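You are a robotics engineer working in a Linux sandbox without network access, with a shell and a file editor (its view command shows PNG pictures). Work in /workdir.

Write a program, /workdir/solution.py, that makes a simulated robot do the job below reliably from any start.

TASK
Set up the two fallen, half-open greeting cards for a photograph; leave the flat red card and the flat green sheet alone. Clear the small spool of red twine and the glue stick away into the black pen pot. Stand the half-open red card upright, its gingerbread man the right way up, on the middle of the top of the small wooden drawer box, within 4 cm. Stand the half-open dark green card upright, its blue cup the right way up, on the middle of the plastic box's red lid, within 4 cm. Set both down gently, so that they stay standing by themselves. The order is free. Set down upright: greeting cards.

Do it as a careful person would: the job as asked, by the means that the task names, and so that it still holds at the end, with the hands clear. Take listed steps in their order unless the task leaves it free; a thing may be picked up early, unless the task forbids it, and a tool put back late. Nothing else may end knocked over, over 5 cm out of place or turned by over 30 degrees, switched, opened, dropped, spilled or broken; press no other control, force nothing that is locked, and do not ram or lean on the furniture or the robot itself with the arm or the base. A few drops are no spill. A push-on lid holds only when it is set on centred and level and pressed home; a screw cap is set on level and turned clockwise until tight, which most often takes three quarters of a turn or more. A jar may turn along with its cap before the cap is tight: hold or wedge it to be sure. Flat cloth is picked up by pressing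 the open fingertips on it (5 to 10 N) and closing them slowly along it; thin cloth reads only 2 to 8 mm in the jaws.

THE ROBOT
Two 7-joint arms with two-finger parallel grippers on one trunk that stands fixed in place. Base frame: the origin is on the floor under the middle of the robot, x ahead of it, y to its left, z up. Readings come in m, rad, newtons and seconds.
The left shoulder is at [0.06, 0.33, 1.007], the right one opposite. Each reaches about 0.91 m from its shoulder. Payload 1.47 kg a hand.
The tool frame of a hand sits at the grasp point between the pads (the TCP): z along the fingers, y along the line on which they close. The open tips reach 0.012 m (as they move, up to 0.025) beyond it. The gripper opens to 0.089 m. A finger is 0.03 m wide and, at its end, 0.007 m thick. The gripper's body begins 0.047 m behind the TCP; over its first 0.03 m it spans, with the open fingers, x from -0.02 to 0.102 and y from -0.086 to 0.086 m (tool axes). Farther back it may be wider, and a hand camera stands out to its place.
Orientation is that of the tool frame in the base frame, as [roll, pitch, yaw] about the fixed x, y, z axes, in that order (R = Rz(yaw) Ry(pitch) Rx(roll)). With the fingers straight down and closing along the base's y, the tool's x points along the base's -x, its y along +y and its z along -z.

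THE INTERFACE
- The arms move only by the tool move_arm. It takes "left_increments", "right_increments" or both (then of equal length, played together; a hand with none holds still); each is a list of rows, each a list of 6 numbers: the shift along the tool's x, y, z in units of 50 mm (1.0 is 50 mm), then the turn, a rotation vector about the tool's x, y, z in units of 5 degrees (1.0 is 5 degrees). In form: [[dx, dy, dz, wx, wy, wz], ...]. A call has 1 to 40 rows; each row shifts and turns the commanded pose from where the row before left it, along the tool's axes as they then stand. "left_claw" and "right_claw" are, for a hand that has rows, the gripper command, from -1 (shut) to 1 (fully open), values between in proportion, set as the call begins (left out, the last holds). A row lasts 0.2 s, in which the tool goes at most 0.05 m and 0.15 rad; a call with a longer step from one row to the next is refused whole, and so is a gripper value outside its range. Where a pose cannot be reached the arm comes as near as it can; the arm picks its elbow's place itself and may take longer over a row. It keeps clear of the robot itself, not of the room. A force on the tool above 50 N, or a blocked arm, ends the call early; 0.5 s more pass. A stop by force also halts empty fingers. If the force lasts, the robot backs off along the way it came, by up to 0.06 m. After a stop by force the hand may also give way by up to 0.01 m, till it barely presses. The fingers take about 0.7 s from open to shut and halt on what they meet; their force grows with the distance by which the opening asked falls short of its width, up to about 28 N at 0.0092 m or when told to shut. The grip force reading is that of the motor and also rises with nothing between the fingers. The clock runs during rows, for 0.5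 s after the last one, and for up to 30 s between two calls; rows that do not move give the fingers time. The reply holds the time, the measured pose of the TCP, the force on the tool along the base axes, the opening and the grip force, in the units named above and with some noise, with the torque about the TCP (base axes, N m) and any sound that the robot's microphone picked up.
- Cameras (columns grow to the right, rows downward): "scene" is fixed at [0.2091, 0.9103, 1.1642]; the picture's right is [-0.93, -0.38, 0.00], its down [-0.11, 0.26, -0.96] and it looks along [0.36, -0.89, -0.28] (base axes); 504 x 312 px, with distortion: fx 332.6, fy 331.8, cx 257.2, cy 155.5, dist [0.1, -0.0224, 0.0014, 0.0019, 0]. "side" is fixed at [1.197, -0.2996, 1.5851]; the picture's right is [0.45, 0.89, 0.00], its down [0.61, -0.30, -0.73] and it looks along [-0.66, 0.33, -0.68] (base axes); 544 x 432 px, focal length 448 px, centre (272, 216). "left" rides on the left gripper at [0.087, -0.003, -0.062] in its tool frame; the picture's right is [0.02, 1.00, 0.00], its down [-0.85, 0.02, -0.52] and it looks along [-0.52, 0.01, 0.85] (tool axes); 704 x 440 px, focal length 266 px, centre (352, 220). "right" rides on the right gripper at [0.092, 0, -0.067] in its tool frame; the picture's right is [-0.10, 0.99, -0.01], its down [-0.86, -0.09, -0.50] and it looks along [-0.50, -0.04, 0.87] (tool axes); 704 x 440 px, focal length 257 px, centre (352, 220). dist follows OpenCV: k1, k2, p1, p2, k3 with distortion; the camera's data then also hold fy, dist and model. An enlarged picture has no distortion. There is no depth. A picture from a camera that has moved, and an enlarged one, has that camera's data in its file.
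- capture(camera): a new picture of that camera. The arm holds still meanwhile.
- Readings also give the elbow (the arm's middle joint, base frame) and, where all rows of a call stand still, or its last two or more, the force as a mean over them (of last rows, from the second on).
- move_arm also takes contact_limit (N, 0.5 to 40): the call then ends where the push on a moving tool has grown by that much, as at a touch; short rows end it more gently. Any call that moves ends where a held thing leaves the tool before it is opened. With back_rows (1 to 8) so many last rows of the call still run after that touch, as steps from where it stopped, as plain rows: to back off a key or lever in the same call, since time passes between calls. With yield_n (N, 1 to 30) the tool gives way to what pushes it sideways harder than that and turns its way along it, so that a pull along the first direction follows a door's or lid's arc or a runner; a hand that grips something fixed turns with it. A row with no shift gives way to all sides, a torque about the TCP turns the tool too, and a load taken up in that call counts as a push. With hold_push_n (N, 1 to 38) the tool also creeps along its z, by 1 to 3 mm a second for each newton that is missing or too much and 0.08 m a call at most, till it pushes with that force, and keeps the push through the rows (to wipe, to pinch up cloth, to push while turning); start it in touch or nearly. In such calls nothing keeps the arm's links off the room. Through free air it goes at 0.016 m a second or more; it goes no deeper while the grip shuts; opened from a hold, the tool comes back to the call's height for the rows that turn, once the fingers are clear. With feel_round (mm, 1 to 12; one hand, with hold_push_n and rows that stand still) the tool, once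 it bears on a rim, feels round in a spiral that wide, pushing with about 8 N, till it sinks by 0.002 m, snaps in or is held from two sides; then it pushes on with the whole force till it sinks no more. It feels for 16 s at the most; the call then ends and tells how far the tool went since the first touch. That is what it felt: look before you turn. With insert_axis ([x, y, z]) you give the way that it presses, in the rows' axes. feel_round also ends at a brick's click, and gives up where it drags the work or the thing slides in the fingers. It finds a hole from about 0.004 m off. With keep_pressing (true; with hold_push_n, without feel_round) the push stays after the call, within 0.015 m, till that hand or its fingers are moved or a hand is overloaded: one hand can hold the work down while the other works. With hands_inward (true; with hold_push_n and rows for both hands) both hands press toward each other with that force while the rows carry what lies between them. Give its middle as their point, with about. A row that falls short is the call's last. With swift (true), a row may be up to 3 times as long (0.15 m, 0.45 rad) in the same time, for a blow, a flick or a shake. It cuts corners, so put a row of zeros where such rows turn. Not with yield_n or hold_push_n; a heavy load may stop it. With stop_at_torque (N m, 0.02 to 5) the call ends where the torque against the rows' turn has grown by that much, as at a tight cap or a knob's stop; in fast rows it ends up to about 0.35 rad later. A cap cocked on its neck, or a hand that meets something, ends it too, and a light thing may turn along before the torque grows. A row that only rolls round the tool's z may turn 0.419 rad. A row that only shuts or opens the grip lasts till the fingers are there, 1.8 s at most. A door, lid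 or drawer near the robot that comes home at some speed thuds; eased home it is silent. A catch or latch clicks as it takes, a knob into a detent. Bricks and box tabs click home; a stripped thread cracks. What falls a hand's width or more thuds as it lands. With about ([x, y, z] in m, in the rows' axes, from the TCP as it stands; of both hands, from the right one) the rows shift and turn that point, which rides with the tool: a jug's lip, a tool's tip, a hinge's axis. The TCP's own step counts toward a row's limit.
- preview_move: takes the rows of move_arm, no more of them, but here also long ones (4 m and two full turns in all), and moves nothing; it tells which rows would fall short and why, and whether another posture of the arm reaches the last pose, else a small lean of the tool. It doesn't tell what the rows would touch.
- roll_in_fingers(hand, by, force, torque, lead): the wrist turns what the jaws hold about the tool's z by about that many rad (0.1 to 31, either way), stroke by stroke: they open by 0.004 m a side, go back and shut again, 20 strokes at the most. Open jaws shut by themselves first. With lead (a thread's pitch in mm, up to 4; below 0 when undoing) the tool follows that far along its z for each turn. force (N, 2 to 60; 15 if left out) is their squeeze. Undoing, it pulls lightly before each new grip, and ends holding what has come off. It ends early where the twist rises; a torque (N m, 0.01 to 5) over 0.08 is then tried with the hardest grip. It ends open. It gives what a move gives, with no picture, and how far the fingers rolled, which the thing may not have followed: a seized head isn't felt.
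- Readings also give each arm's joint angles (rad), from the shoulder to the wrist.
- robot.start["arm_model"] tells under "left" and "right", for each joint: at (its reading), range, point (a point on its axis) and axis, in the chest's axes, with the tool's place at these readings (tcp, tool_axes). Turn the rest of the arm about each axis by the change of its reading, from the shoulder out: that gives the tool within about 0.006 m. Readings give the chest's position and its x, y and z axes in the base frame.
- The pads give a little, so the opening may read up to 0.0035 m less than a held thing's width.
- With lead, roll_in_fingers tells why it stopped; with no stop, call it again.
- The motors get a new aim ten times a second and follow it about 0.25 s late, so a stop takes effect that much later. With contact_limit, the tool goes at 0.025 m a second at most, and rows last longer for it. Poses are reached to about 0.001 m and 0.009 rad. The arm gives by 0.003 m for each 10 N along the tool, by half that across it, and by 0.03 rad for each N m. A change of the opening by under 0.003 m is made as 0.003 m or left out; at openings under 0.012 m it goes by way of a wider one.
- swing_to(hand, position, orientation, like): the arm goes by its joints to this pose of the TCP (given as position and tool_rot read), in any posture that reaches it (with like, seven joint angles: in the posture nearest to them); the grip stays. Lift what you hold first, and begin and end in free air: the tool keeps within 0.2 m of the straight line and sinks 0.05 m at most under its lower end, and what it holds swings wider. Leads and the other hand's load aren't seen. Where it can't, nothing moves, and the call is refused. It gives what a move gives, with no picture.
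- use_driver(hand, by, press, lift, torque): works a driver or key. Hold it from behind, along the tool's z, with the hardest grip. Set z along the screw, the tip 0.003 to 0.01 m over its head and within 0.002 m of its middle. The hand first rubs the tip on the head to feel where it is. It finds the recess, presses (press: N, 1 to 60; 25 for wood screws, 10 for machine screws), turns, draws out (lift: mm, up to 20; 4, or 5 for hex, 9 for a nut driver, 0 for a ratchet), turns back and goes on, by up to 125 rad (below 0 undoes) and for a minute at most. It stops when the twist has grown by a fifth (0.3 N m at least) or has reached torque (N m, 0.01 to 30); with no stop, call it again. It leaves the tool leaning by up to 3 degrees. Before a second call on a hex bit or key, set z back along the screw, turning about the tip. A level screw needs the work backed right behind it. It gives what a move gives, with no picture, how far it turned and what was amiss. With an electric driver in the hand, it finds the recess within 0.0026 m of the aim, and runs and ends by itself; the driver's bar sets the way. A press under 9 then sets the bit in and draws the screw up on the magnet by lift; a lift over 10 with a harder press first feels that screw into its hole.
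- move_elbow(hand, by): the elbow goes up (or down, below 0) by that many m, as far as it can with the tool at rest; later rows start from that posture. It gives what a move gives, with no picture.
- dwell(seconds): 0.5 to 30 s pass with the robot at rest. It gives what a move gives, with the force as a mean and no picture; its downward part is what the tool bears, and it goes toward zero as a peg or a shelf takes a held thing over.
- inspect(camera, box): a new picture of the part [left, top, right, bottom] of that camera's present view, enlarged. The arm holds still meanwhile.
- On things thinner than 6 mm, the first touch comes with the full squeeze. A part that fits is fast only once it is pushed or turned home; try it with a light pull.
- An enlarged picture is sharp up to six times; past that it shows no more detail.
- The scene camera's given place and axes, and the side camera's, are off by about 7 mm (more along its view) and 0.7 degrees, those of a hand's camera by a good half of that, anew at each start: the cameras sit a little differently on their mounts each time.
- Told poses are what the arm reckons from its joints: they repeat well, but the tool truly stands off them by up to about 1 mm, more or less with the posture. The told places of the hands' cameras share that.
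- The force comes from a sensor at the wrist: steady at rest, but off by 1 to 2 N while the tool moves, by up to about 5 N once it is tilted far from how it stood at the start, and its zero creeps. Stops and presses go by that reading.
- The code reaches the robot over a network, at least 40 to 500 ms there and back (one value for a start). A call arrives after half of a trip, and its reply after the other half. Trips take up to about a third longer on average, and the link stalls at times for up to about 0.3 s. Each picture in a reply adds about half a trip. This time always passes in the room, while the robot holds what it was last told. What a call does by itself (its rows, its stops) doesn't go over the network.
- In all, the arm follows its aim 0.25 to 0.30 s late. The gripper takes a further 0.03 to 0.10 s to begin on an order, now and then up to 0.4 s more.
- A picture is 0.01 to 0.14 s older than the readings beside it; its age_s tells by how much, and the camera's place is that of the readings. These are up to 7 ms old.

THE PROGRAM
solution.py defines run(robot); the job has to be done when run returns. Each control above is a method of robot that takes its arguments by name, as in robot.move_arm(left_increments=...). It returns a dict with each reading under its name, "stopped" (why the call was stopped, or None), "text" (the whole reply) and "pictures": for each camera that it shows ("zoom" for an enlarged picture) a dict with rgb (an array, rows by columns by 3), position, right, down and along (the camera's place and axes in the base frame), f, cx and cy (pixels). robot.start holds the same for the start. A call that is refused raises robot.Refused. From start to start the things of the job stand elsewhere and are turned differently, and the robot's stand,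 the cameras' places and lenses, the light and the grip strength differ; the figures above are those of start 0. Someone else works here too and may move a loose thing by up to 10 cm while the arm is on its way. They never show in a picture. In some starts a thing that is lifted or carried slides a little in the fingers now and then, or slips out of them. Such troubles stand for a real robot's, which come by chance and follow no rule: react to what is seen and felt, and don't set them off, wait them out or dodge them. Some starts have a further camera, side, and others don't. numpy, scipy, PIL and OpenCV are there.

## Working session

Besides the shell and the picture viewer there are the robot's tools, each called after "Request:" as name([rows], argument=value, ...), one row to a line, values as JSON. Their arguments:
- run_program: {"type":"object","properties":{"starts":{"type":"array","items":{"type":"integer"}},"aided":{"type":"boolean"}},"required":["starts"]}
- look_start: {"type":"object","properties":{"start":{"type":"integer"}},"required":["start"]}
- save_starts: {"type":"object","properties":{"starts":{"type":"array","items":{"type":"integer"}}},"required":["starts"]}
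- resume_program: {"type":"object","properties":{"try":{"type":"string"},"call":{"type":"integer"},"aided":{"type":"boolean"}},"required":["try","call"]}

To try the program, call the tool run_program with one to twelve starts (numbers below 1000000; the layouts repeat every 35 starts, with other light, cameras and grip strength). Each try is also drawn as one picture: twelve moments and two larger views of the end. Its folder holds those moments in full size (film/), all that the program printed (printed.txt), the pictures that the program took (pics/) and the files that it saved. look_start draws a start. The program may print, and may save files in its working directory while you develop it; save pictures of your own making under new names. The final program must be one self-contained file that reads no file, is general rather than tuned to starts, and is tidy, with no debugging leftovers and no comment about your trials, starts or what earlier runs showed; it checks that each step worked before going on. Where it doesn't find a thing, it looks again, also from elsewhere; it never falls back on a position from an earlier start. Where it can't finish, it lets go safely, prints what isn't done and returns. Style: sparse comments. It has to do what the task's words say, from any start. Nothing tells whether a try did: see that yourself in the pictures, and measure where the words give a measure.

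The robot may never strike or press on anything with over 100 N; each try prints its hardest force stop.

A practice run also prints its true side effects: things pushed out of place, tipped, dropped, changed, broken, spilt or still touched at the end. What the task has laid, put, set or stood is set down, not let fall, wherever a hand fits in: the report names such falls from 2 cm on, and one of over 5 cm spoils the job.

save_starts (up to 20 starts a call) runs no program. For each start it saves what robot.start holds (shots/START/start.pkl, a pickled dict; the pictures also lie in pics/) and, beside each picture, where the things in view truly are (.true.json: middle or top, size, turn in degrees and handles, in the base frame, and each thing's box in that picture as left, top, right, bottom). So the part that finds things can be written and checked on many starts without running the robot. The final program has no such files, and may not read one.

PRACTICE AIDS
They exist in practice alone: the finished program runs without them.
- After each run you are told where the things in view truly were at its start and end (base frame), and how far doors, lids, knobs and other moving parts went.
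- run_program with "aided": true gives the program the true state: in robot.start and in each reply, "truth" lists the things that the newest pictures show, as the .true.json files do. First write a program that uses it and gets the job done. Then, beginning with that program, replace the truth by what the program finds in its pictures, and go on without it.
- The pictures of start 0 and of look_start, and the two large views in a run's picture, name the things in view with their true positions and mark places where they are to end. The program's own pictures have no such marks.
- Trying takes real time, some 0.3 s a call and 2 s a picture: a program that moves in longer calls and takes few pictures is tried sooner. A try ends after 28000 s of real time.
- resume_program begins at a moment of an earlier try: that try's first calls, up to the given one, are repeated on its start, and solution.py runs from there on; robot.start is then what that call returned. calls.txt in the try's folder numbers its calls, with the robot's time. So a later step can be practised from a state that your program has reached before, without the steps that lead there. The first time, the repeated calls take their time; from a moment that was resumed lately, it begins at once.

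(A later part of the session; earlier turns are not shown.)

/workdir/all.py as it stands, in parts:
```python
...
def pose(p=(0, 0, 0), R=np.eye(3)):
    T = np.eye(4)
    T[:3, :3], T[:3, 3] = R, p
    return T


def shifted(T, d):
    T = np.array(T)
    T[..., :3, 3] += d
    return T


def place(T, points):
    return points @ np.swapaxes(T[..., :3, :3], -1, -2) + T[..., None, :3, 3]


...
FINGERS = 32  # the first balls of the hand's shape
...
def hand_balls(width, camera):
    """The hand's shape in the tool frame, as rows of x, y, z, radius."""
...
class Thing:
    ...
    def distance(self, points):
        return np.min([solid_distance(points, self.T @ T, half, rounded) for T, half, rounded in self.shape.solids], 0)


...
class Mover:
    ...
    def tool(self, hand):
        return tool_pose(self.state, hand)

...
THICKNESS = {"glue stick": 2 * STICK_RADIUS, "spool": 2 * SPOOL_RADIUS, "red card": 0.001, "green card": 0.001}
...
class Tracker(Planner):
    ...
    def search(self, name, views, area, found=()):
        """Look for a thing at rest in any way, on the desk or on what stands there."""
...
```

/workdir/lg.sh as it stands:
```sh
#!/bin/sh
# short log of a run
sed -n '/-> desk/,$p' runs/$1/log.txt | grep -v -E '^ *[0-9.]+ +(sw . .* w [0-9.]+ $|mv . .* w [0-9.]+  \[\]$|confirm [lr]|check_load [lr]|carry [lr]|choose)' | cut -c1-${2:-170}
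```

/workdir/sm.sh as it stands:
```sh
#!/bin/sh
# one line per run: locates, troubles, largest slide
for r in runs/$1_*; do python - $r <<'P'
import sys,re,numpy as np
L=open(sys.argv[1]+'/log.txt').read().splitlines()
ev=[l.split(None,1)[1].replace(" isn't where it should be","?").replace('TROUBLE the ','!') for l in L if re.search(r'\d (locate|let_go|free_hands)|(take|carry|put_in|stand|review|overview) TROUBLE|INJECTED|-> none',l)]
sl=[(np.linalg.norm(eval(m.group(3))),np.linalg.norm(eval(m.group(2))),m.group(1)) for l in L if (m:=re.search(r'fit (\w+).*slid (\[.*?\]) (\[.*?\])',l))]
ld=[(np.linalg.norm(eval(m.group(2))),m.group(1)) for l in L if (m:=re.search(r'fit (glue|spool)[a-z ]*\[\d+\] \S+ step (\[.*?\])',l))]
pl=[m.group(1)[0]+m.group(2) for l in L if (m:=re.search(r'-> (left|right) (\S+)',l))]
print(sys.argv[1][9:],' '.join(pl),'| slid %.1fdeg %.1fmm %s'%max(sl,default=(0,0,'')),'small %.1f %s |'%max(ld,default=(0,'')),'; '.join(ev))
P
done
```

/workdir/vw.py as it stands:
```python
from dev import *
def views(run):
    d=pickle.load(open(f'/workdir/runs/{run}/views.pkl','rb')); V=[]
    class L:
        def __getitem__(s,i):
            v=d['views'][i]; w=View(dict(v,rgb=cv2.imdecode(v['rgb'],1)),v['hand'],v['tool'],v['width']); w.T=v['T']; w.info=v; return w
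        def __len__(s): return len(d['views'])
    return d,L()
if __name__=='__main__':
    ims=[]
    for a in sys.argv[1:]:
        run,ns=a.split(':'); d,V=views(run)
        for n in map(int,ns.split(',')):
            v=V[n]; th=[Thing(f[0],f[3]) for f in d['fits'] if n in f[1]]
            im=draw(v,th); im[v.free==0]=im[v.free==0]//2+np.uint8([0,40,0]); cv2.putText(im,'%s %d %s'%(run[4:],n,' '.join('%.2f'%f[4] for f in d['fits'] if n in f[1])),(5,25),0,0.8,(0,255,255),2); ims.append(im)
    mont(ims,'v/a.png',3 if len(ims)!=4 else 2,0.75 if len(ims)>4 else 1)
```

Request:
run_program(starts=[24,25,27,29,32,34], aided=true)

```text
start 24: the program ran to its end; ended at 737 s after 414 calls; force stops 0; side effects: glue stick on the floor; picture: runs/025_start24/film.png
truly, at the start (base frame, m): twine spool middle [0.662, 0.065, 0.769], turned -94.0 degrees; pen pot middle [0.799, 0.119, 0.808], turned -92.0 degrees; glue stick middle [0.602, 0.123, 0.801], turned 104.0 degrees; gingerbread greeting card middle [0.548, 0.039, 0.781], turned -73.0 degrees; small drawer box middle [0.794, -0.174, 0.817], turned -94.0 degrees; cocoa thank-you card middle [0.526, -0.406, 0.781], turned -69.0 degrees; lid middle [0.563, -0.165, 0.812], turned -113.0 degrees; scrap box middle [0.563, -0.165, 0.783], turned -113.0 degrees; ink pad lid middle [0.63, -0.373, 0.784], turned -94.0 degrees; ink pad middle [0.63, -0.373, 0.78], turned -94.0 degrees; ink pad lid middle [0.63, -0.373, 0.765], turned -94.0 degrees; ink pad middle [0.63, -0.373, 0.761], turned -94.0 degrees
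truly, at the end (base frame, m): twine spool middle [0.787, 0.117, 0.779], turned -84.0 degrees; pen pot middle [0.799, 0.118, 0.808], turned -92.0 degrees; glue stick middle [-0.024, 0.161, 0.005], turned -1.0 degrees; gingerbread greeting card middle [0.796, -0.189, 0.955], turned -155.0 degrees; small drawer box middle [0.794, -0.174, 0.817], turned -94.0 degrees; cocoa thank-you card middle [0.574, -0.175, 0.891], turned -129.0 degrees; lid middle [0.563, -0.165, 0.812], turned -113.0 degrees
truly, parts that move: buttons drawer slides from 0 (shut) to 95 (open) mm: 0 at the start, 0 to 0 on the way, 0 at the end; bells drawer slides from 0 (shut) to 95 (open) mm: 0 at the start, 0 to 0 on the way, 0 at the end; foam drawer slides from 0 (shut) to 95 (open) mm: 0 at the start, 0 to 0 on the way, 0 at the end; gems drawer slides from 0 (shut) to 95 (open) mm: 0 at the start, 0 to 0 on the way, 0 at the end; twine drawer slides from 0 (shut) to 95 (open) mm: 0 at the start, 0 to 0 on the way, 0 at the end; spare drawer slides from 0 (shut) to 95 (open) mm: 0 at the start, 0 to 0 on the way, 0 at the end; heat tool switch slides from 0 (shut) to 8 (open) mm: 0 at the start, 0 to 0 on the way, 0 at the end; blending foam slides from 0 (shut) to 5 (open) mm: -0 at the start, -0 to -0 on the way, -0 at the end
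INJECTED DROP glue stick swing
Trying again: the held thing left the tool
INJECTED DROP red card lift
Trying again: the held thing left the tool
INJECTED DROP green card hover
Trying again: the held thing left the tool
Trying again: the lid isn't where it should be
Not done: the glue stick isn't in the pen pot

start 25: the program ran to its end; ended at 599 s after 370 calls; force stops 0; side effects: none; picture: runs/025_start25/film.png
truly, at the start (base frame, m): twine spool middle [0.609, 0.128, 0.774], turned -91.0 degrees; pen pot middle [0.804, 0.125, 0.814], turned 35.0 degrees; glue stick middle [0.619, 0.442, 0.807], turned -128.0 degrees; gingerbread greeting card middle [0.496, 0.097, 0.786], turned -68.0 degrees; small drawer box middle [0.745, -0.106, 0.822], turned -90.0 degrees; cocoa thank-you card middle [0.496, -0.349, 0.786], turned -66.0 degrees; lid middle [0.514, -0.098, 0.818], turned -105.0 degrees; scrap box middle [0.514, -0.098, 0.789], turned -105.0 degrees
truly, at the end (base frame, m): twine spool middle [0.821, 0.131, 0.785], turned -134.0 degrees; pen pot middle [0.809, 0.123, 0.814], turned 35.0 degrees; glue stick middle [0.791, 0.134, 0.817], turned -147.0 degrees; gingerbread greeting card middle [0.751, -0.119, 0.96], turned -136.0 degrees; small drawer box middle [0.745, -0.106, 0.822], turned -90.0 degrees; cocoa thank-you card middle [0.524, -0.108, 0.896], turned -121.0 degrees; lid middle [0.514, -0.098, 0.818], turned -105.0 degrees
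truly, parts that move: pull tab slides from 0 (shut) to 12 (open) mm: 0 at the start, 0 to 0 on the way, 0 at the end; buttons drawer slides from 0 (shut) to 95 (open) mm: 0 at the start, 0 to 0 on the way, 0 at the end; bells drawer slides from 0 (shut) to 95 (open) mm: 0 at the start, 0 to 0 on the way, 0 at the end; foam drawer slides from 0 (shut) to 95 (open) mm: 0 at the start, 0 to 0 on the way, 0 at the end; twine drawer slides from 0 (shut) to 95 (open) mm: 0 at the start, 0 to 0 on the way, 0 at the end; gems drawer slides from 0 (shut) to 95 (open) mm: 0 at the start, 0 to 0 on the way, 0 at the end; spare drawer slides from 0 (shut) to 95 (open) mm: 0 at the start, 0 to 0 on the way, 0 at the end; glass cleaner spray trigger turns from 0 (shut) to 20 (open) degrees: -0 at the start, -0 to -0 on the way, -0 at the end
INJECTED DROP spool swing
Trying again: the held thing left the tool
Trying again: the pen pot isn't where it should be
Trying again: the pen pot isn't where it should be
Trying again: the pen pot isn't where it should be
Trying again: the red card isn't where it should be
INJECTED DROP green card swing
Trying again: the held thing left the tool
All done.

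start 27: the program ran to its end; ended at 592 s after 325 calls; force stops 0; side effects: shelf card was dropped, not set down; picture: runs/025_start27/film.png
truly, at the start (base frame, m): twine spool middle [0.674, 0.063, 0.782], turned -96.0 degrees; pen pot middle [0.769, 0.054, 0.822], turned -130.0 degrees; glue stick middle [0.729, 0.421, 0.815], turned -99.0 degrees; gingerbread greeting card middle [0.559, 0.042, 0.794], turned -73.0 degrees; small drawer box middle [0.798, -0.184, 0.83], turned -92.0 degrees; cocoa thank-you card middle [0.521, -0.403, 0.794], turned -71.0 degrees; lid middle [0.562, -0.167, 0.825], turned -86.0 degrees; scrap box middle [0.562, -0.167, 0.796], turned -86.0 degrees
truly, at the end (base frame, m): twine spool middle [0.585, -0.077, 0.782], turned 142.0 degrees; pen pot middle [0.769, 0.054, 0.822], turned -130.0 degrees; glue stick middle [0.753, 0.064, 0.825], turned -124.0 degrees; gingerbread greeting card middle [0.967, -0.24, 0.819], turned -33.0 degrees; small drawer box middle [0.798, -0.184, 0.83], turned -92.0 degrees; cocoa thank-you card middle [0.574, -0.173, 0.904], turned -101.0 degrees; lid middle [0.562, -0.167, 0.826], turned -86.0 degrees
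truly, parts that move: buttons drawer slides from 0 (shut) to 95 (open) mm: 0 at the start, 0 to 0 on the way, 0 at the end; bells drawer slides from 0 (shut) to 95 (open) mm: 0 at the start, 0 to 0 on the way, 0 at the end; foam drawer slides from 0 (shut) to 95 (open) mm: 0 at the start, 0 to 0 on the way, 0 at the end; gems drawer slides from 0 (shut) to 95 (open) mm: 0 at the start, 0 to 0 on the way, 0 at the end; twine drawer slides from 0 (shut) to 95 (open) mm: 0 at the start, 0 to 0 on the way, 0 at the end; spare drawer slides from 0 (shut) to 95 (open) mm: 0 at the start, 0 to 0 on the way, 0 at the end; pull tab slides from 0 (shut) to 12 (open) mm: 0 at the start, 0 to 0 on the way, 0 at the end; front of the card base turns from 0 (shut) to 178 (open) degrees: -0 at the start, -0 to -0 on the way, -0 at the end
INJECTED DROP spool swing
Trying again: the held thing left the tool
INJECTED DROP red card hover
Trying again: the held thing left the tool
INJECTED DROP green card swing
Trying again: the held thing left the tool
Not done: the spool isn't in the pen pot; the red card isn't standing on the drawer box

start 29: the program ran to its end; ended at 417 s after 238 calls; force stops 0; side effects: old card was dropped, not set down; twine was dropped, not set down; picture: runs/025_start29/film.png
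truly, at the start (base frame, m): twine spool middle [0.616, 0.051, 0.775], turned -96.0 degrees; pen pot middle [0.805, 0.063, 0.814], turned -45.0 degrees; glue stick middle [0.423, 0.095, 0.807], turned 142.0 degrees; gingerbread greeting card middle [0.501, 0.03, 0.787], turned -73.0 degrees; small drawer box middle [0.738, -0.193, 0.823], turned -96.0 degrees; cocoa thank-you card middle [0.461, -0.414, 0.787], turned -72.0 degrees; lid middle [0.5, -0.174, 0.818], turned -109.0 degrees; scrap box middle [0.5, -0.174, 0.789], turned -109.0 degrees
truly, at the end (base frame, m): twine spool middle [0.79, 0.057, 0.785], turned -148.0 degrees; pen pot middle [0.805, 0.063, 0.814], turned -44.0 degrees; glue stick middle [0.817, 0.043, 0.818], turned -174.0 degrees; gingerbread greeting card middle [0.726, -0.188, 0.961], turned 67.0 degrees; small drawer box middle [0.738, -0.193, 0.823], turned -96.0 degrees; cocoa thank-you card middle [0.505, -0.193, 0.897], turned -118.0 degrees; lid middle [0.5, -0.174, 0.818], turned -109.0 degrees
truly, parts that move: buttons drawer slides from 0 (shut) to 95 (open) mm: 0 at the start, 0 to 0 on the way, 0 at the end; bells drawer slides from 0 (shut) to 95 (open) mm: 0 at the start, 0 to 0 on the way, 0 at the end; foam drawer slides from 0 (shut) to 95 (open) mm: 0 at the start, 0 to 0 on the way, 0 at the end; pull tab slides from 0 (shut) to 12 (open) mm: 0 at the start, 0 to 0 on the way, 0 at the end; gems drawer slides from 0 (shut) to 95 (open) mm: 0 at the start, 0 to 0 on the way, 0 at the end; twine drawer slides from 0 (shut) to 95 (open) mm: 0 at the start, 0 to 0 on the way, 0 at the end; spare drawer slides from 0 (shut) to 95 (open) mm: 0 at the start, 0 to 0 on the way, 0 at the end; blending foam slides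 from 0 (shut) to 5 (open) mm: -0 at the start, -0 to -0 on the way, -0 at the end
INJECTED DROP spool hover
Trying again: the held thing left the tool
INJECTED DROP red card swing
Trying again: the held thing left the tool
INJECTED DROP green card hover
Trying again: the held thing left the tool
All done.

start 32: the program ran to its end; ended at 764 s after 470 calls; force stops 0; side effects: twine on the floor; picture: runs/025_start32/film.png
truly, at the start (base frame, m): twine spool middle [0.584, 0.15, 0.769], turned -89.0 degrees; pen pot middle [0.716, 0.209, 0.808], turned 112.0 degrees; glue stick middle [0.391, 0.44, 0.801], turned 159.0 degrees; gingerbread greeting card middle [0.473, 0.114, 0.781], turned -65.0 degrees; small drawer box middle [0.746, -0.084, 0.817], turned -80.0 degrees; cocoa thank-you card middle [0.492, -0.332, 0.781], turned -64.0 degrees; lid middle [0.518, -0.087, 0.812], turned -96.0 degrees; scrap box middle [0.518, -0.087, 0.783], turned -96.0 degrees
truly, at the end (base frame, m): twine spool middle [-0.15, 1.556, 0.009], turned 98.0 degrees; pen pot middle [0.718, 0.208, 0.808], turned 112.0 degrees; glue stick middle [0.701, 0.214, 0.812], turned 119.0 degrees; gingerbread greeting card middle [0.734, -0.077, 0.955], turned 68.0 degrees; small drawer box middle [0.746, -0.084, 0.817], turned -80.0 degrees; cocoa thank-you card middle [0.528, -0.096, 0.891], turned -112.0 degrees; lid middle [0.518, -0.087, 0.812], turned -96.0 degrees
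truly, parts that move: pull tab slides from 0 (shut) to 12 (open) mm: 0 at the start, 0 to 0 on the way, 0 at the end; buttons drawer slides from 0 (shut) to 95 (open) mm: 0 at the start, 0 to 0 on the way, 0 at the end; bells drawer slides from 0 (shut) to 95 (open) mm: 0 at the start, 0 to 0 on the way, 0 at the end; foam drawer slides from 0 (shut) to 95 (open) mm: 0 at the start, 0 to 0 on the way, 0 at the end; twine drawer slides from 0 (shut) to 95 (open) mm: 0 at the start, 0 to 0 on the way, 0 at the end; gems drawer slides from 0 (shut) to 95 (open) mm: 0 at the start, 0 to 0 on the way, 0 at the end; spare drawer slides from 0 (shut) to 95 (open) mm: 0 at the start, 0 to 0 on the way, 0 at the end; glass cleaner spray trigger turns from 0 (shut) to 20 (open) degrees: -0 at the start, -0 to -0 on the way, -0 at the end
INJECTED DROP spool swing
Trying again: the held thing left the tool
Trying again: the pen pot isn't where it should be
Trying again: the pen pot isn't where it should be
Trying again: the left arm stopped: stopped (left hand): the held thing left the tool; the commanded pose is now the measured one
INJECTED DROP red card lift
Trying again: the held thing left the tool
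INJECTED DROP green card swing
Trying again: the held thing left the tool
Trying again: the green card isn't where it should be
Trying again: the left arm stopped: stopped (left hand): the held thing left the tool; the commanded pose is now the measured one
Not done: the spool isn't in the pen pot

start 34: the program ran to its end; ended at 597 s after 325 calls; force stops 0; side effects: none; picture: runs/025_start34/film.png
truly, at the start (base frame, m): twine spool middle [0.598, 0.108, 0.768], turned -87.0 degrees; pen pot middle [0.691, 0.096, 0.807], turned -69.0 degrees; glue stick middle [0.502, 0.133, 0.8], turned 138.0 degrees; gingerbread greeting card middle [0.498, 0.066, 0.78], turned -82.0 degrees; small drawer box middle [0.756, -0.114, 0.816], turned -84.0 degrees; cocoa thank-you card middle [0.523, -0.377, 0.78], turned -62.0 degrees; lid middle [0.537, -0.131, 0.811], turned -86.0 degrees; scrap box middle [0.537, -0.131, 0.782], turned -86.0 degrees
truly, at the end (base frame, m): twine spool middle [0.681, 0.107, 0.778], turned -117.0 degrees; pen pot middle [0.691, 0.096, 0.807], turned -69.0 degrees; glue stick middle [0.696, 0.077, 0.811], turned 11.0 degrees; gingerbread greeting card middle [0.752, -0.129, 0.954], turned -175.0 degrees; small drawer box middle [0.756, -0.114, 0.816], turned -84.0 degrees; cocoa thank-you card middle [0.551, -0.139, 0.892], turned -101.0 degrees; lid middle [0.538, -0.133, 0.811], turned -93.0 degrees
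truly, parts that move: pull tab slides from 0 (shut) to 12 (open) mm: 0 at the start, 0 to 0 on the way, 0 at the end; buttons drawer slides from 0 (shut) to 95 (open) mm: 0 at the start, 0 to 0 on the way, 0 at the end; bells drawer slides from 0 (shut) to 95 (open) mm: 0 at the start, 0 to 0 on the way, 0 at the end; foam drawer slides from 0 (shut) to 95 (open) mm: 0 at the start, 0 to 0 on the way, 0 at the end; gems drawer slides from 0 (shut) to 95 (open) mm: 0 at the start, 0 to 0 on the way, 0 at the end; twine drawer slides from 0 (shut) to 95 (open) mm: 0 at the start, 0 to 0 on the way, 0 at the end; spare drawer slides from 0 (shut) to 95 (open) mm: 0 at the start, 0 to 0 on the way, 0 at the end; heat tool switch slides from 0 (shut) to 8 (open) mm: 0 at the start, 0 to 0 on the way, 0 at the end
INJECTED DROP glue stick lift
Trying again: the held thing left the tool
Trying again: the red card isn't where it should be
INJECTED DROP red card lift
Trying again: the held thing left the tool
Trying again: the spool isn't where it should be
Trying again: the pen pot isn't where it should be
All done.
```

```bash
cd /workdir && ./sm.sh 025 | cut -c1-700; ./lg.sh 025_start32 135 | sed -n '/INJECTED DROP spool/,/plan red/p' | grep -v -E "fit (glue|pen)|search|review" | head -50
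```

```text
start24 l0.7 l3.3 r1.2 r1.1 r1.1 r1.6 | slid 5.9deg 8.5mm red small 3.4 spool | INJECTED DROP glue stick swing [669.7, 123.5, 971.8]; carry !held thing left the tool; locate glue stick; locate spool; INJECTED DROP red card lift [545.2, 45.8, 927.1]; locate red card; INJECTED DROP green card hover [565.8, -157.3, 958.1]; locate green card; carry !lid?; locate lid
start25 l0.8 l2.5 l4.4 r1.8 r1.3 r1.2 r0.9 | slid 1.2deg 1.5mm green small 1.6 spool | INJECTED DROP spool swing [650.4, 120.4, 944.7]; carry !held thing left the tool; locate spool; put_in !pen pot?; locate pen pot; put_in !pen pot?; locate pen pot; put_in !pen pot?; locate pen pot; take !red card?; locate red card; INJECTED DROP green card swing [515.5, -261.1, 972.2]; carry !held thing left the tool; locate green card
start27 l0.6 l2.6 r3.3 r1.2 r6.5 | slid 3.1deg 5.5mm green small 1.8 glue | INJECTED DROP spool swing [737.4, 48.4, 955.1]; carry !held thing left the tool; locate spool; INJECTED DROP red card hover [799.8, -180.4, 1037.2]; locate red card; INJECTED DROP green card swing [540.2, -251.2, 989.8]; carry !held thing left the tool; locate green card; -> none cpu 0.3
start29 l1.1 l2.8 r1.9 l6.4 r1.1 | slid 1.7deg 1.7mm red small 1.5 glue | INJECTED DROP spool hover [793.3, 78.6, 1000.9]; locate spool; INJECTED DROP red card swing [581.1, 47.1, 1014.2]; carry !held thing left the tool; locate red card; INJECTED DROP green card hover [501.1, -171.4, 967.7]; locate green card
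start32 l0.6 l2.2 l6.5 r1.4 l1.5 r1.2 r3.1 r2.9 l4.7 | slid 5.2deg 8.5mm green small 7.0 spool | INJECTED DROP spool swing [616.0, 159.0, 934.0]; carry !held thing left the tool; locate spool; put_in !pen pot?; locate pen pot; put_in !pen pot?; locate pen pot; locate !left arm stopped: stopped (left hand): the held thing left the tool; the commanded pose is now the measured one; review !left arm stopped: stopped (left hand): the held thing left the tool; the commanded pose is now the measured one; locate spool; INJECTED DROP red card lift [469.3, 117.1, 927.6]; locate red card; INJECTED DROP green card swing [503.3, -168.6, 968.3]; carry !held thing left the tool; locate green card; take !gr
start34 l0.4 r1.2 l1.4 l1.1 r1.1 l2.9 l2.7 l2.9 | slid 4.9deg 5.7mm red small 6.4 glue | INJECTED DROP glue stick lift [501.6, 132.9, 960.2]; locate glue stick; take !red card?; locate red card; INJECTED DROP red card lift [507.0, 17.2, 923.1]; locate red card; take !spool?; locate spool; put_in !pen pot?; locate pen pot
 199.5 INJECTED DROP spool swing [616.0, 159.0, 934.0]
 199.5    mv l 5 0.03603603603603589  [609.9, 157.3, 959.5] F [0.0, 0.1, -0.3] w 0.046  ['heard: thud']
 203.5 carry TROUBLE the held thing left the tool
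 207.6   fit spool [44, 45] 0.27/0.00 step [3.1, -0.4, -4.9] [-0.0, -0.0, 0.0] err [2.6, 1.3, -5.2] 90
 207.6 locate spool
 214.3   fit spool [46, 47, 48] 0.20/0.00 step [-5.0, -3.2, -0.3] [0.0, -0.0, -0.0] err [-5.5, -1.5, -0.6] 90
 221.5   fit spool [49, 50] 0.63/0.58 step [0.4, 1.0, -1.3] [-0.2, -0.1, -1.8] err [-0.3, -0.1, 0.8] 90
 221.5  -> spo 0.43 [0.62 0.16 0.77] spo 0.12 [0.76 0.31 0.77] spo 0.09 [0.72 0.31 0.77] taken cpu 0.4
 221.5 plan spool
 221.5  -> left 6.5 tilt 22 steeper 0 cpu 1.2
 221.5 take spool
 226.4   fit spool [51] 0.65/0.60 step [0.0, -0.2, -0.0] [-0.0, -0.0, 0.0] err [-0.3, -0.2, 0.8] 90
 230.0   fit spool [52] 0.63/0.63 step [-0.2, -0.4, -0.0] [-0.0, -0.0, 0.1] err [-0.5, -0.6, 0.8] 90
 232.8   fit spool [53] 0.61/0.61 step [0.3, -0.1, -0.0] [-0.0, -0.0, 0.2] err [-0.2, -0.7, 0.8] 90
 238.6   fit spool [54] 0.62/0.62 step [0.2, 0.0, -0.4] [-0.0, -0.0, -0.0] err [0.5, -0.8, 0.7] 90
 240.9   fit spool [55] 0.66/0.66 step [-0.0, 0.0, -0.0] [-0.2, -0.9, 0.0] err [0.7, 0.9, 1.3] 132
 244.4 put_in left
 245.3    mv l 33  2.5 [722.8, 207.3, 879.7] F [-0.6, 0.4, 0.1] w 0.0317 stopped in row 33 (left hand): the force on the tool changed b
 252.8 put_in TROUBLE the pen pot isn't where it should be
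 254.6   fit spool [58] 0.66/0.66 step [-0.1, -0.0, 0.1] [-0.1, -0.5, -0.0] err [-0.0, 0.8, 1.1] 133
 254.6 locate pen pot
 270.6  -> pen 0.40 [0.72 0.21 0.81] pen 0.39 [0.72 0.21 0.81] pen 0.13 [0.82 0.33 0.81] taken cpu 0.4
 284.2   fit spool [66] 0.57/0.57 step [2.7, -2.3, -6.0] [-0.1, -0.1, -0.0] err [-0.0, 0.4, -0.2] 134
 284.2 put_in left
 285.4    mv l 33  2.5 [719.3, 207.5, 881.6] F [-0.5, 0.7, 0.1] w 0.0299 stopped in row 33 (left hand): the force on the tool changed b
 292.9 put_in TROUBLE the pen pot isn't where it should be
 295.6   fit spool [68] 0.58/0.58 step [-0.1, 0.1, 0.6] [0.1, 0.1, -0.0] err [0.7, 0.1, -0.0] 134
 295.6 locate pen pot
 295.6    sw l [554.3, 477.1, 1105.3] dq 0.62 w 0.0 stopped (left hand): the held thing left the tool; the commanded pose is now the me
 297.5 locate TROUBLE the left arm stopped: stopped (left hand): the held thing left the tool; the commanded pose is now the measured o
 302.9   fit spool [69, 70] 0.06/0.00 step [-0.0, 0.0, 0.0] [-0.0, -0.0, -0.1] err [73.5, 242.6, 0.8] 90
 302.9 locate spool
 310.9   fit spool [71, 72, 73] 0.05/0.00 step [-0.0, -0.0, -0.0] [0.0, 0.0, -0.1] err [73.5, 242.5, 0.8] 90
 316.5   fit spool [74, 75] 0.28/0.10 step [0.3, 0.5, 0.6] [-0.0, -0.1, -2.0] err [214.7, 96.9, 4.2] 90
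 316.5  -> spo 0.17 [0.71 0.33 0.77] spo 0.11 [0.7  0.32 0.77] spo 0.05 [0.73 0.5  0.77] cpu 0.4
 316.5 plan red card
```

```bash
cd /workdir && cat > t27.py <<'E'
# at each touch in put_in: modelled gaps with true poses
from vw import *
import re
for run in sys.argv[1:]:
    d,V=views(run); L=open(f'runs/{run}/log.txt').read().splitlines(); n=None
    for i,l in enumerate(L):
        if m:=re.search(r'fit (spool|glue stick|pen pot) \[(\d+)\]',l): n=int(m.group(2))
        if (m:=re.search(r'mv . \d+  2.5 (\[.*?\]) F (\[.*?\]) w \S+ (stopped in row \d+)?',l)) and d['views'][n]['held']:
            v=d['views'][n]; name=list(v['held'])[0]; p=np.array(eval(m.group(1)))/1e3; tool=pose(p,v['tool'][:3,:3])
            tr={}
            for k in range(n-6,n+1): tr.update(d['views'][k]['truth'])
            pot=np.array(tr['pen pot']['centre']); rim=tr['pen pot']['foot_top_z'][1]
            held=Thing(name,shifted(v['held'][name],p-v['tool'][:3,3]))
            b=hand_balls(THICKNESS[name],np.zeros(3))[:FINGERS+12]; f=b[:FINGERS].reshape(2,-1,4); b=np.vstack([b]+[(f[:,1:]*a+f[:,:-1]*(1-a)).reshape(-1,4) for a in (.25,.5,.75)])
            P=place(tool,b[:,:3]); rimd=lambda P:np.hypot(np.maximum(0,np.abs(np.hypot(*(P-pot)[:,:2].T)-0.0387)-0.0017),np.maximum(0,P[:,2]-rim))
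            g=rimd(P)-b[:,3]; k=g.argmin(); B=place(held.T,held.shape.body); s=''
            if name=='spool' and 'glue stick' in tr:
                st=Thing('glue stick',pose(np.array(tr['glue stick']['centre'])-0.0485*Z)); s='stick-hand %.1f stick-load %.1f t%s'%(1e3*(st.distance(P)-b[:,3]).min(),1e3*st.distance(B).min(),tr['glue stick']['tilt'])
            if m.group(3) or name=='spool': print(run[4:],name[:5],'TOUCH' if m.group(3) else '     ','tilt %d'%np.degrees(np.arccos(-tool[2,2])),'hand-rim %.1f at'%(1e3*g[k]),(b[k,:3]*1e3).round(),'load-rim %.1f low %.0f'%(1e3*rimd(B).min(),1e3*(B[:,2].min()-rim)),s)
E
timeout 300 python t27.py $(ls runs | grep -E '^02[45]')
```

```text
start35 spool       tilt 13 hand-rim 5.6 at [-12.  20.  21.] load-rim 8.2 low -32 stick-hand 0.2 stick-load -0.6 t0
start37 spool       tilt 27 hand-rim 1.8 at [12. 20. 21.] load-rim 1.8 low -48 stick-hand -0.2 stick-load 3.9 t0
start39 spool       tilt 42 hand-rim 2.9 at [-12.  20.  21.] load-rim 3.7 low -11 stick-hand 17.0 stick-load 4.4 t0
start46 spool       tilt 14 hand-rim 2.9 at [ -7.  27. -21.] load-rim 11.6 low -52 stick-hand 6.7 stick-load 4.9 t0
start47 glue  TOUCH tilt 5 hand-rim 6.5 at [-12. -16.  14.] load-rim 4.0 low -90 
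start47 spool       tilt 28 hand-rim 2.4 at [ 12. -20.  21.] load-rim 2.4 low -46 stick-hand 4.7 stick-load 3.6 t0
start50 glue  TOUCH tilt 19 hand-rim 5.8 at [-12. -16.   7.] load-rim 6.3 low -93 
start50 spool       tilt 28 hand-rim 2.6 at [  7. -27. -21.] load-rim 5.6 low -45 stick-hand 5.1 stick-load 10.3 t0
start51 spool       tilt 14 hand-rim 2.7 at [ -7. -27. -21.] load-rim 7.8 low -54 stick-hand -1.0 stick-load 1.8 t0
start53 glue  TOUCH tilt 20 hand-rim 4.1 at [-12. -16.   7.] load-rim 5.2 low -92 
start53 spool       tilt 28 hand-rim 3.1 at [ 12. -20.  21.] load-rim 5.2 low -45 stick-hand 4.2 stick-load 4.6 t0
start55 spool TOUCH tilt 27 hand-rim 1.1 at [-12. -20.  21.] load-rim 5.4 low -13 stick-hand 19.3 stick-load 6.4 t0
start55 spool       tilt 27 hand-rim 0.8 at [-12.  20.  21.] load-rim 6.1 low -13 stick-hand 11.1 stick-load 10.1 t0
start56 spool       tilt 28 hand-rim 1.8 at [12. 20. 21.] load-rim 2.7 low -26 stick-hand 6.5 stick-load 3.8 t0
start57 spool       tilt 28 hand-rim 2.9 at [  7.  27. -21.] load-rim 6.5 low -43 stick-hand 4.2 stick-load 7.6 t0
start66 spool       tilt 27 hand-rim 1.0 at [12. 20. 21.] load-rim 5.1 low -16 stick-hand 10.4 stick-load 7.6 t0
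start24 spool       tilt 28 hand-rim 3.4 at [  7.  27. -21.] load-rim 3.3 low -50 stick-hand 1113.0 stick-load 1111.4 t90
start25 spool TOUCH tilt 42 hand-rim 7.7 at [  0. -20.  21.] load-rim 5.1 low -17 stick-hand 11.1 stick-load 5.5 t0
start25 spool TOUCH tilt 41 hand-rim 7.0 at [ 0. 20. 21.] load-rim 5.2 low -16 stick-hand 9.9 stick-load 5.7 t0
start25 spool TOUCH tilt 41 hand-rim 7.5 at [  0. -20.  21.] load-rim 4.5 low -16 stick-hand 10.5 stick-load 6.5 t0
start25 spool       tilt 42 hand-rim 7.6 at [-12. -20.  21.] load-rim 5.1 low -15 stick-hand 7.3 stick-load 3.6 t0
start32 spool TOUCH tilt 41 hand-rim 6.9 at [ 0. 20. 21.] load-rim 4.3 low -16 stick-hand 11.9 stick-load 6.1 t0
start32 spool TOUCH tilt 41 hand-rim 10.4 at [  0. -20.  21.] load-rim 3.6 low -20 stick-hand 7.8 stick-load 3.7 t0
start34 spool TOUCH tilt 28 hand-rim 1.4 at [-12. -20.  21.] load-rim 5.5 low -9 stick-hand 9.0 stick-load 7.2 t180
start34 spool       tilt 13 hand-rim 2.0 at [-12.  20.  21.] load-rim 3.9 low -16 stick-hand 11.2 stick-load 5.1 t180
```

```bash
cd /workdir && ./lg.sh 025_start32 150 | sed -n '/INJECTED DROP green/,/look_over/p' | grep -v -E "fit (glue|pen|spool)|search|review|\[[0-9]+, [0-9]+, [0-9]+\] 0" | awk '!(/ fit / && $5==p && /, /){print} {p=$5}' | head -48; ./lg.sh 025_start27 140 | sed -n '/INJECTED DROP spool/,$p' | grep -E "spool|spo " | head -24
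```

```text
 441.5 INJECTED DROP green card swing [503.3, -168.6, 968.3]
 441.5    mv r 5 -0.6621621621621622  [529.4, -241.9, 999.1] F [-0.3, 1.7, -2.0] w 0.0147  ['heard: thud']
 445.1 carry TROUBLE the held thing left the tool
 448.4   fit green card [101, 102] 0.02/0.00 step [-0.3, -0.1, 0.0] [0.1, 0.0, -0.1] err [-76.2, 77.3, -14.4] 90
 448.4 locate green card
 464.5   fit green card [106, 107] 0.66/0.65 step [0.1, -0.7, -0.5] [-0.3, -0.2, -0.3] err [-2.9, 13.2, 5.5] 90
 464.5  -> gre 0.29 [ 0.58 -0.23  0.79] gre 0.14 [ 0.58 -0.23  0.79] gre 0.12 [ 0.58 -0.25  0.77] taken cpu 0.4
 464.5 plan green card
 464.5  -> right 3.1 tilt 33 steeper 0 cpu 1.1
 464.5 take green card
 470.1   fit green card [108] 0.46/0.27 step [0.7, -0.1, 0.0] [0.0, 0.0, -0.1] err [-2.2, 13.2, 5.6] 90
 473.8   fit green card [109] 0.46/0.35 step [0.3, 0.4, 0.0] [-0.0, -0.0, 0.0] err [-1.9, 13.6, 5.6] 90
 477.4   fit green card [110] 0.32/0.10 step [0.0, 0.1, 0.0] [-0.0, -0.0, -0.0] err [-1.9, 13.7, 5.6] 90
 477.4 confirm TROUBLE the green card isn't where it should be
 477.4 take TROUBLE the green card isn't where it should be
 484.0   fit green card [111, 112] 0.50/0.36 step [-1.0, -0.1, -0.4] [-0.6, -0.2, 0.3] err [-2.9, 13.5, 5.2] 90
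 484.0 locate green card
 502.5   fit green card [116, 117] 0.73/0.71 step [-0.2, -0.0, 0.9] [1.1, 0.4, -0.1] err [-3.0, 13.4, 6.1] 90
 502.5  -> gre 0.32 [ 0.58 -0.23  0.79] gre 0.23 [ 0.72 -0.38  0.77] gre 0.20 [ 0.7  -0.4   0.77] taken cpu 0.3
 502.5 plan green card
 502.5  -> right 2.9 tilt 34 steeper 0 cpu 0.8
 502.5 take green card
 509.9   fit green card [118] 0.50/0.25 step [0.6, 0.1, 0.0] [-0.0, -0.0, 0.0] err [-2.4, 13.5, 6.1] 90
 513.7   fit green card [119] 0.42/0.39 step [0.3, 0.5, 0.0] [-0.0, -0.0, -0.4] err [-2.1, 14.0, 6.1] 90
 516.5   fit green card [120] 0.33/0.16 step [0.4, 0.4, 0.0] [-0.0, -0.0, -0.2] err [-1.6, 14.4, 6.1] 90
 522.0   fit green card [121] 0.61/0.30 step [-2.6, 0.4, -1.1] [-0.3, 1.2, 1.1] err [-1.2, 14.4, 4.5] 87 #1 slid [3.9, 4.9, -5.7] [0.9, -4.4, -2.7]
 525.4   fit green card [122] 0.63/0.63 step [1.5, 4.0, 5.2] [3.5, -1.5, -0.1] err [-11.8, 6.5, 0.4] 2 #2 slid [-0.9, -2.0, -1.7] [-2.9, 1.1, -0.0]
 525.4   fit lid [123] 0.04/0.02 step [0.0, 0.0, 0.0] [0.0, 0.0, -0.0] err [-0.0, -0.7, -24.8] 0
 527.2   fit lid [124] 0.47/0.28 step [0.0, 0.4, 0.0] [0.0, 0.0, -0.1] err [-0.0, -0.3, -24.8] 0
 528.8 stand right
 532.1   fit green card [125] 0.63/0.63 step [-0.1, -0.3, 0.2] [-0.3, 0.1, 0.0] err [-11.4, 8.4, 1.4] 1 #0 slid [-0.1, -0.3, 0.2] [-0.3, 0.1, 0.0]
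 534.3    mv r 40  1.5 [482.6, -136.7, 943.1] F [0.1, 2.1, -2.4] w 0.0009 stopped in row 16 (right hand): the force on the tool changed by as much as 
 538.0   fit green card [126] 0.67/0.67 step [-0.2, -0.6, 0.1] [-0.0, 0.1, 0.0] err [-11.8, 8.5, 2.2] 1 #0 slid [-0.2, -0.6, 0.1] [-0.0, 0.1, 0.0]
 548.2   fit green card [127, 128] 0.66/0.66 step [-0.8, 0.2, -0.3] [0.2, -0.0, -0.6] err [-11.5, 9.8, 1.8] 0
 548.2 overview
 600.7  -> spo 0.43 [0.49 0.23 0.77] spo 0.18 [0.76 0.5  0.77] spo 0.12 [0.76 0.81 0.77] taken cpu 0.4
 600.7 plan spool
 600.7  -> left 4.7 tilt 0 steeper 0 cpu 1.2
 600.7 take spool
 619.3    sw l [571.5, 246.1, 964.7] dq 1.03 w 0.0 stopped (left hand): the held thing left the tool; the commanded pose is now the measured one
 621.8 carry TROUBLE the left arm stopped: stopped (left hand): the held thing left the tool; the commanded pose is now the measured one
 626.0 locate spool
 643.0  -> spo 0.21 [0.71 0.32 0.77] spo 0.14 [0.7  0.3  0.77] spo 0.07 [0.7  0.31 0.77] cpu 0.4
 643.0 overview
 680.9  -> spo 0.15 [0.74 0.49 0.77] spo 0.13 [0.76 0.81 0.77] spo 0.12 [0.76 0.83 0.77] cpu 0.0
 680.9 overview
 716.8  -> spo 0.15 [0.75 0.5  0.77] spo 0.14 [0.77 0.4  0.77] spo 0.14 [0.77 0.42 0.77] cpu 0.0
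 716.8 look_over
 171.8 INJECTED DROP spool swing [737.4, 48.4, 955.1]
 175.6 review spool
 179.2   fit spool [38, 39] 0.17/0.00 step [0.0, -0.2, 0.0] [0.2, -0.3, 0.1] err [153.2, 126.2, 0.8] 90
 179.2 locate spool
 188.9   fit spool [40, 41, 42] 0.22/0.00 step [-0.4, -1.1, 0.0] [0.1, -0.1, 0.0] err [152.8, 125.4, 0.8] 90
 188.9 search spool
 188.9  -> spo 0.04 [ 0.59 -0.08  0.85] spo 0.03 [ 0.6  -0.07  0.79] spo 0.01 [0.79 0.1  0.89] cpu 0.0
 419.9 search spool
 419.9  -> spo 0.16 [0.79 0.74 0.79] spo 0.10 [ 0.59 -0.07  0.79] spo 0.09 [0.88 0.63 0.79] cpu 0.0
 476.1 search spool
 488.9   fit spool [105, 106] 0.10/0.00 step [0.5, -0.1, -0.1] [0.0, 0.0, -0.0] err [224.7, 868.0, 4.3] 90
 488.9  -> spo 0.22 [0.81 0.79 0.79] spo 0.03 [0.88 0.35 0.79] spo 0.02 [ 0.58 -0.23  0.85] cpu 0.4
 519.8 search spool
 548.7   fit spool [115, 116] 0.10/0.00 step [-0.3, 0.0, -0.0] [0.0, 0.0, -0.0] err [220.7, 856.1, 4.7] 90
 548.7   fit spool [115, 116] 0.12/0.00 step [-8.0, -1.9, -0.0] [-0.0, 0.0, -0.0] err [217.6, 847.1, 4.3] 90
 548.7  -> spo 0.21 [0.81 0.78 0.79] spo 0.18 [0.81 0.77 0.79] spo 0.14 [0.79 0.75 0.79] cpu 0.4
```

```bash
cd /workdir && sed -n '/600.7 take spool/,/621.8/p' runs/025_start32/log.txt | cut -c1-150; sed -n '/284.2 put_in/,/297.5/p' runs/025_start32/log.txt | cut -c1-130 | head; python vw.py 025_start32:110,120,58,66 025_start27:41,42
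```

```text
 600.7 take spool
 600.7    sw l [491.2, 233.7, 907.5] dq 0.07 w 0.024 
 604.9    mv l 5 0.23873873873873874  [491.2, 233.7, 907.5] F [-0.2, -0.3, -0.9] w 0.0548  []
 607.0 confirm left spool
 607.0   fit spool [143] 0.60/0.56 step [-0.2, -0.0, -0.0] [0.0, 0.0, 0.1] err [0.5, -0.3, 0.4] 90
 607.0    mv l 15  4 [491.7, 233.6, 836.5] F [-0.6, -0.3, -0.8] w 0.0548  []
 610.8 confirm left spool
 610.8   fit spool [144] 0.59/0.59 step [0.0, -0.2, -0.0] [0.0, 0.0, 0.5] err [0.5, -0.5, 0.4] 90
 610.8    mv l 10  4 [491.6, 233.0, 790.5] F [-0.6, 0.1, -0.7] w 0.0548  []
 613.5 confirm left spool
 613.5   fit spool [145] 0.70/0.70 step [-0.0, 0.2, 0.0] [-0.0, -0.0, 0.1] err [0.5, -0.3, 0.4] 90
 613.5    mv l 5 -1.0  [491.5, 233.0, 790.8] F [-0.8, -0.4, -0.8] w 0.0319  []
 615.7    mv l 6   [492.4, 233.8, 822.8] F [-0.7, -0.5, -1.0] w 0.0319  []
 617.5    mv l 6   [492.1, 234.4, 950.3] F [-0.4, -0.2, -1.3] w 0.0319  []
 619.3 check_load left
 619.3   fit spool [146] 0.71/0.71 step [-0.2, 0.1, 0.1] [0.2, 0.3, -0.0] err [-0.0, 0.3, -0.4] 90
 619.3 carry left
 619.3    sw l [571.5, 246.1, 964.7] dq 1.03 w 0.0 stopped (left hand): the held thing left the tool; the commanded pose is now the measured one
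 621.8 carry TROUBLE the left arm stopped: stopped (left hand): the held thing left the tool; the commanded pose is now the measured one
 284.2 put_in left
 284.2    mv l 1   [718.0, 206.7, 1008.7] F [0.0, 0.4, -0.6] w 0.0299  []
 285.4    mv l 33  2.5 [719.3, 207.5, 881.6] F [-0.5, 0.7, 0.1] w 0.0299 stopped in row 33 (left hand): the force on the tool chan
 292.9 put_in TROUBLE the pen pot isn't where it should be
 292.9    mv l 6   [718.9, 206.1, 1008.8] F [0.1, 0.0, -0.4] w 0.0299  []
 295.6 check_load left
 295.6   fit spool [68] 0.58/0.58 step [-0.1, 0.1, 0.6] [0.1, 0.1, -0.0] err [0.7, 0.1, -0.0] 134
 295.6 review pen pot
 295.6 locate pen pot
 295.6    sw l [554.3, 477.1, 1105.3] dq 0.62 w 0.0 stopped (left hand): the held thing left the tool; the commanded pose is now t
```

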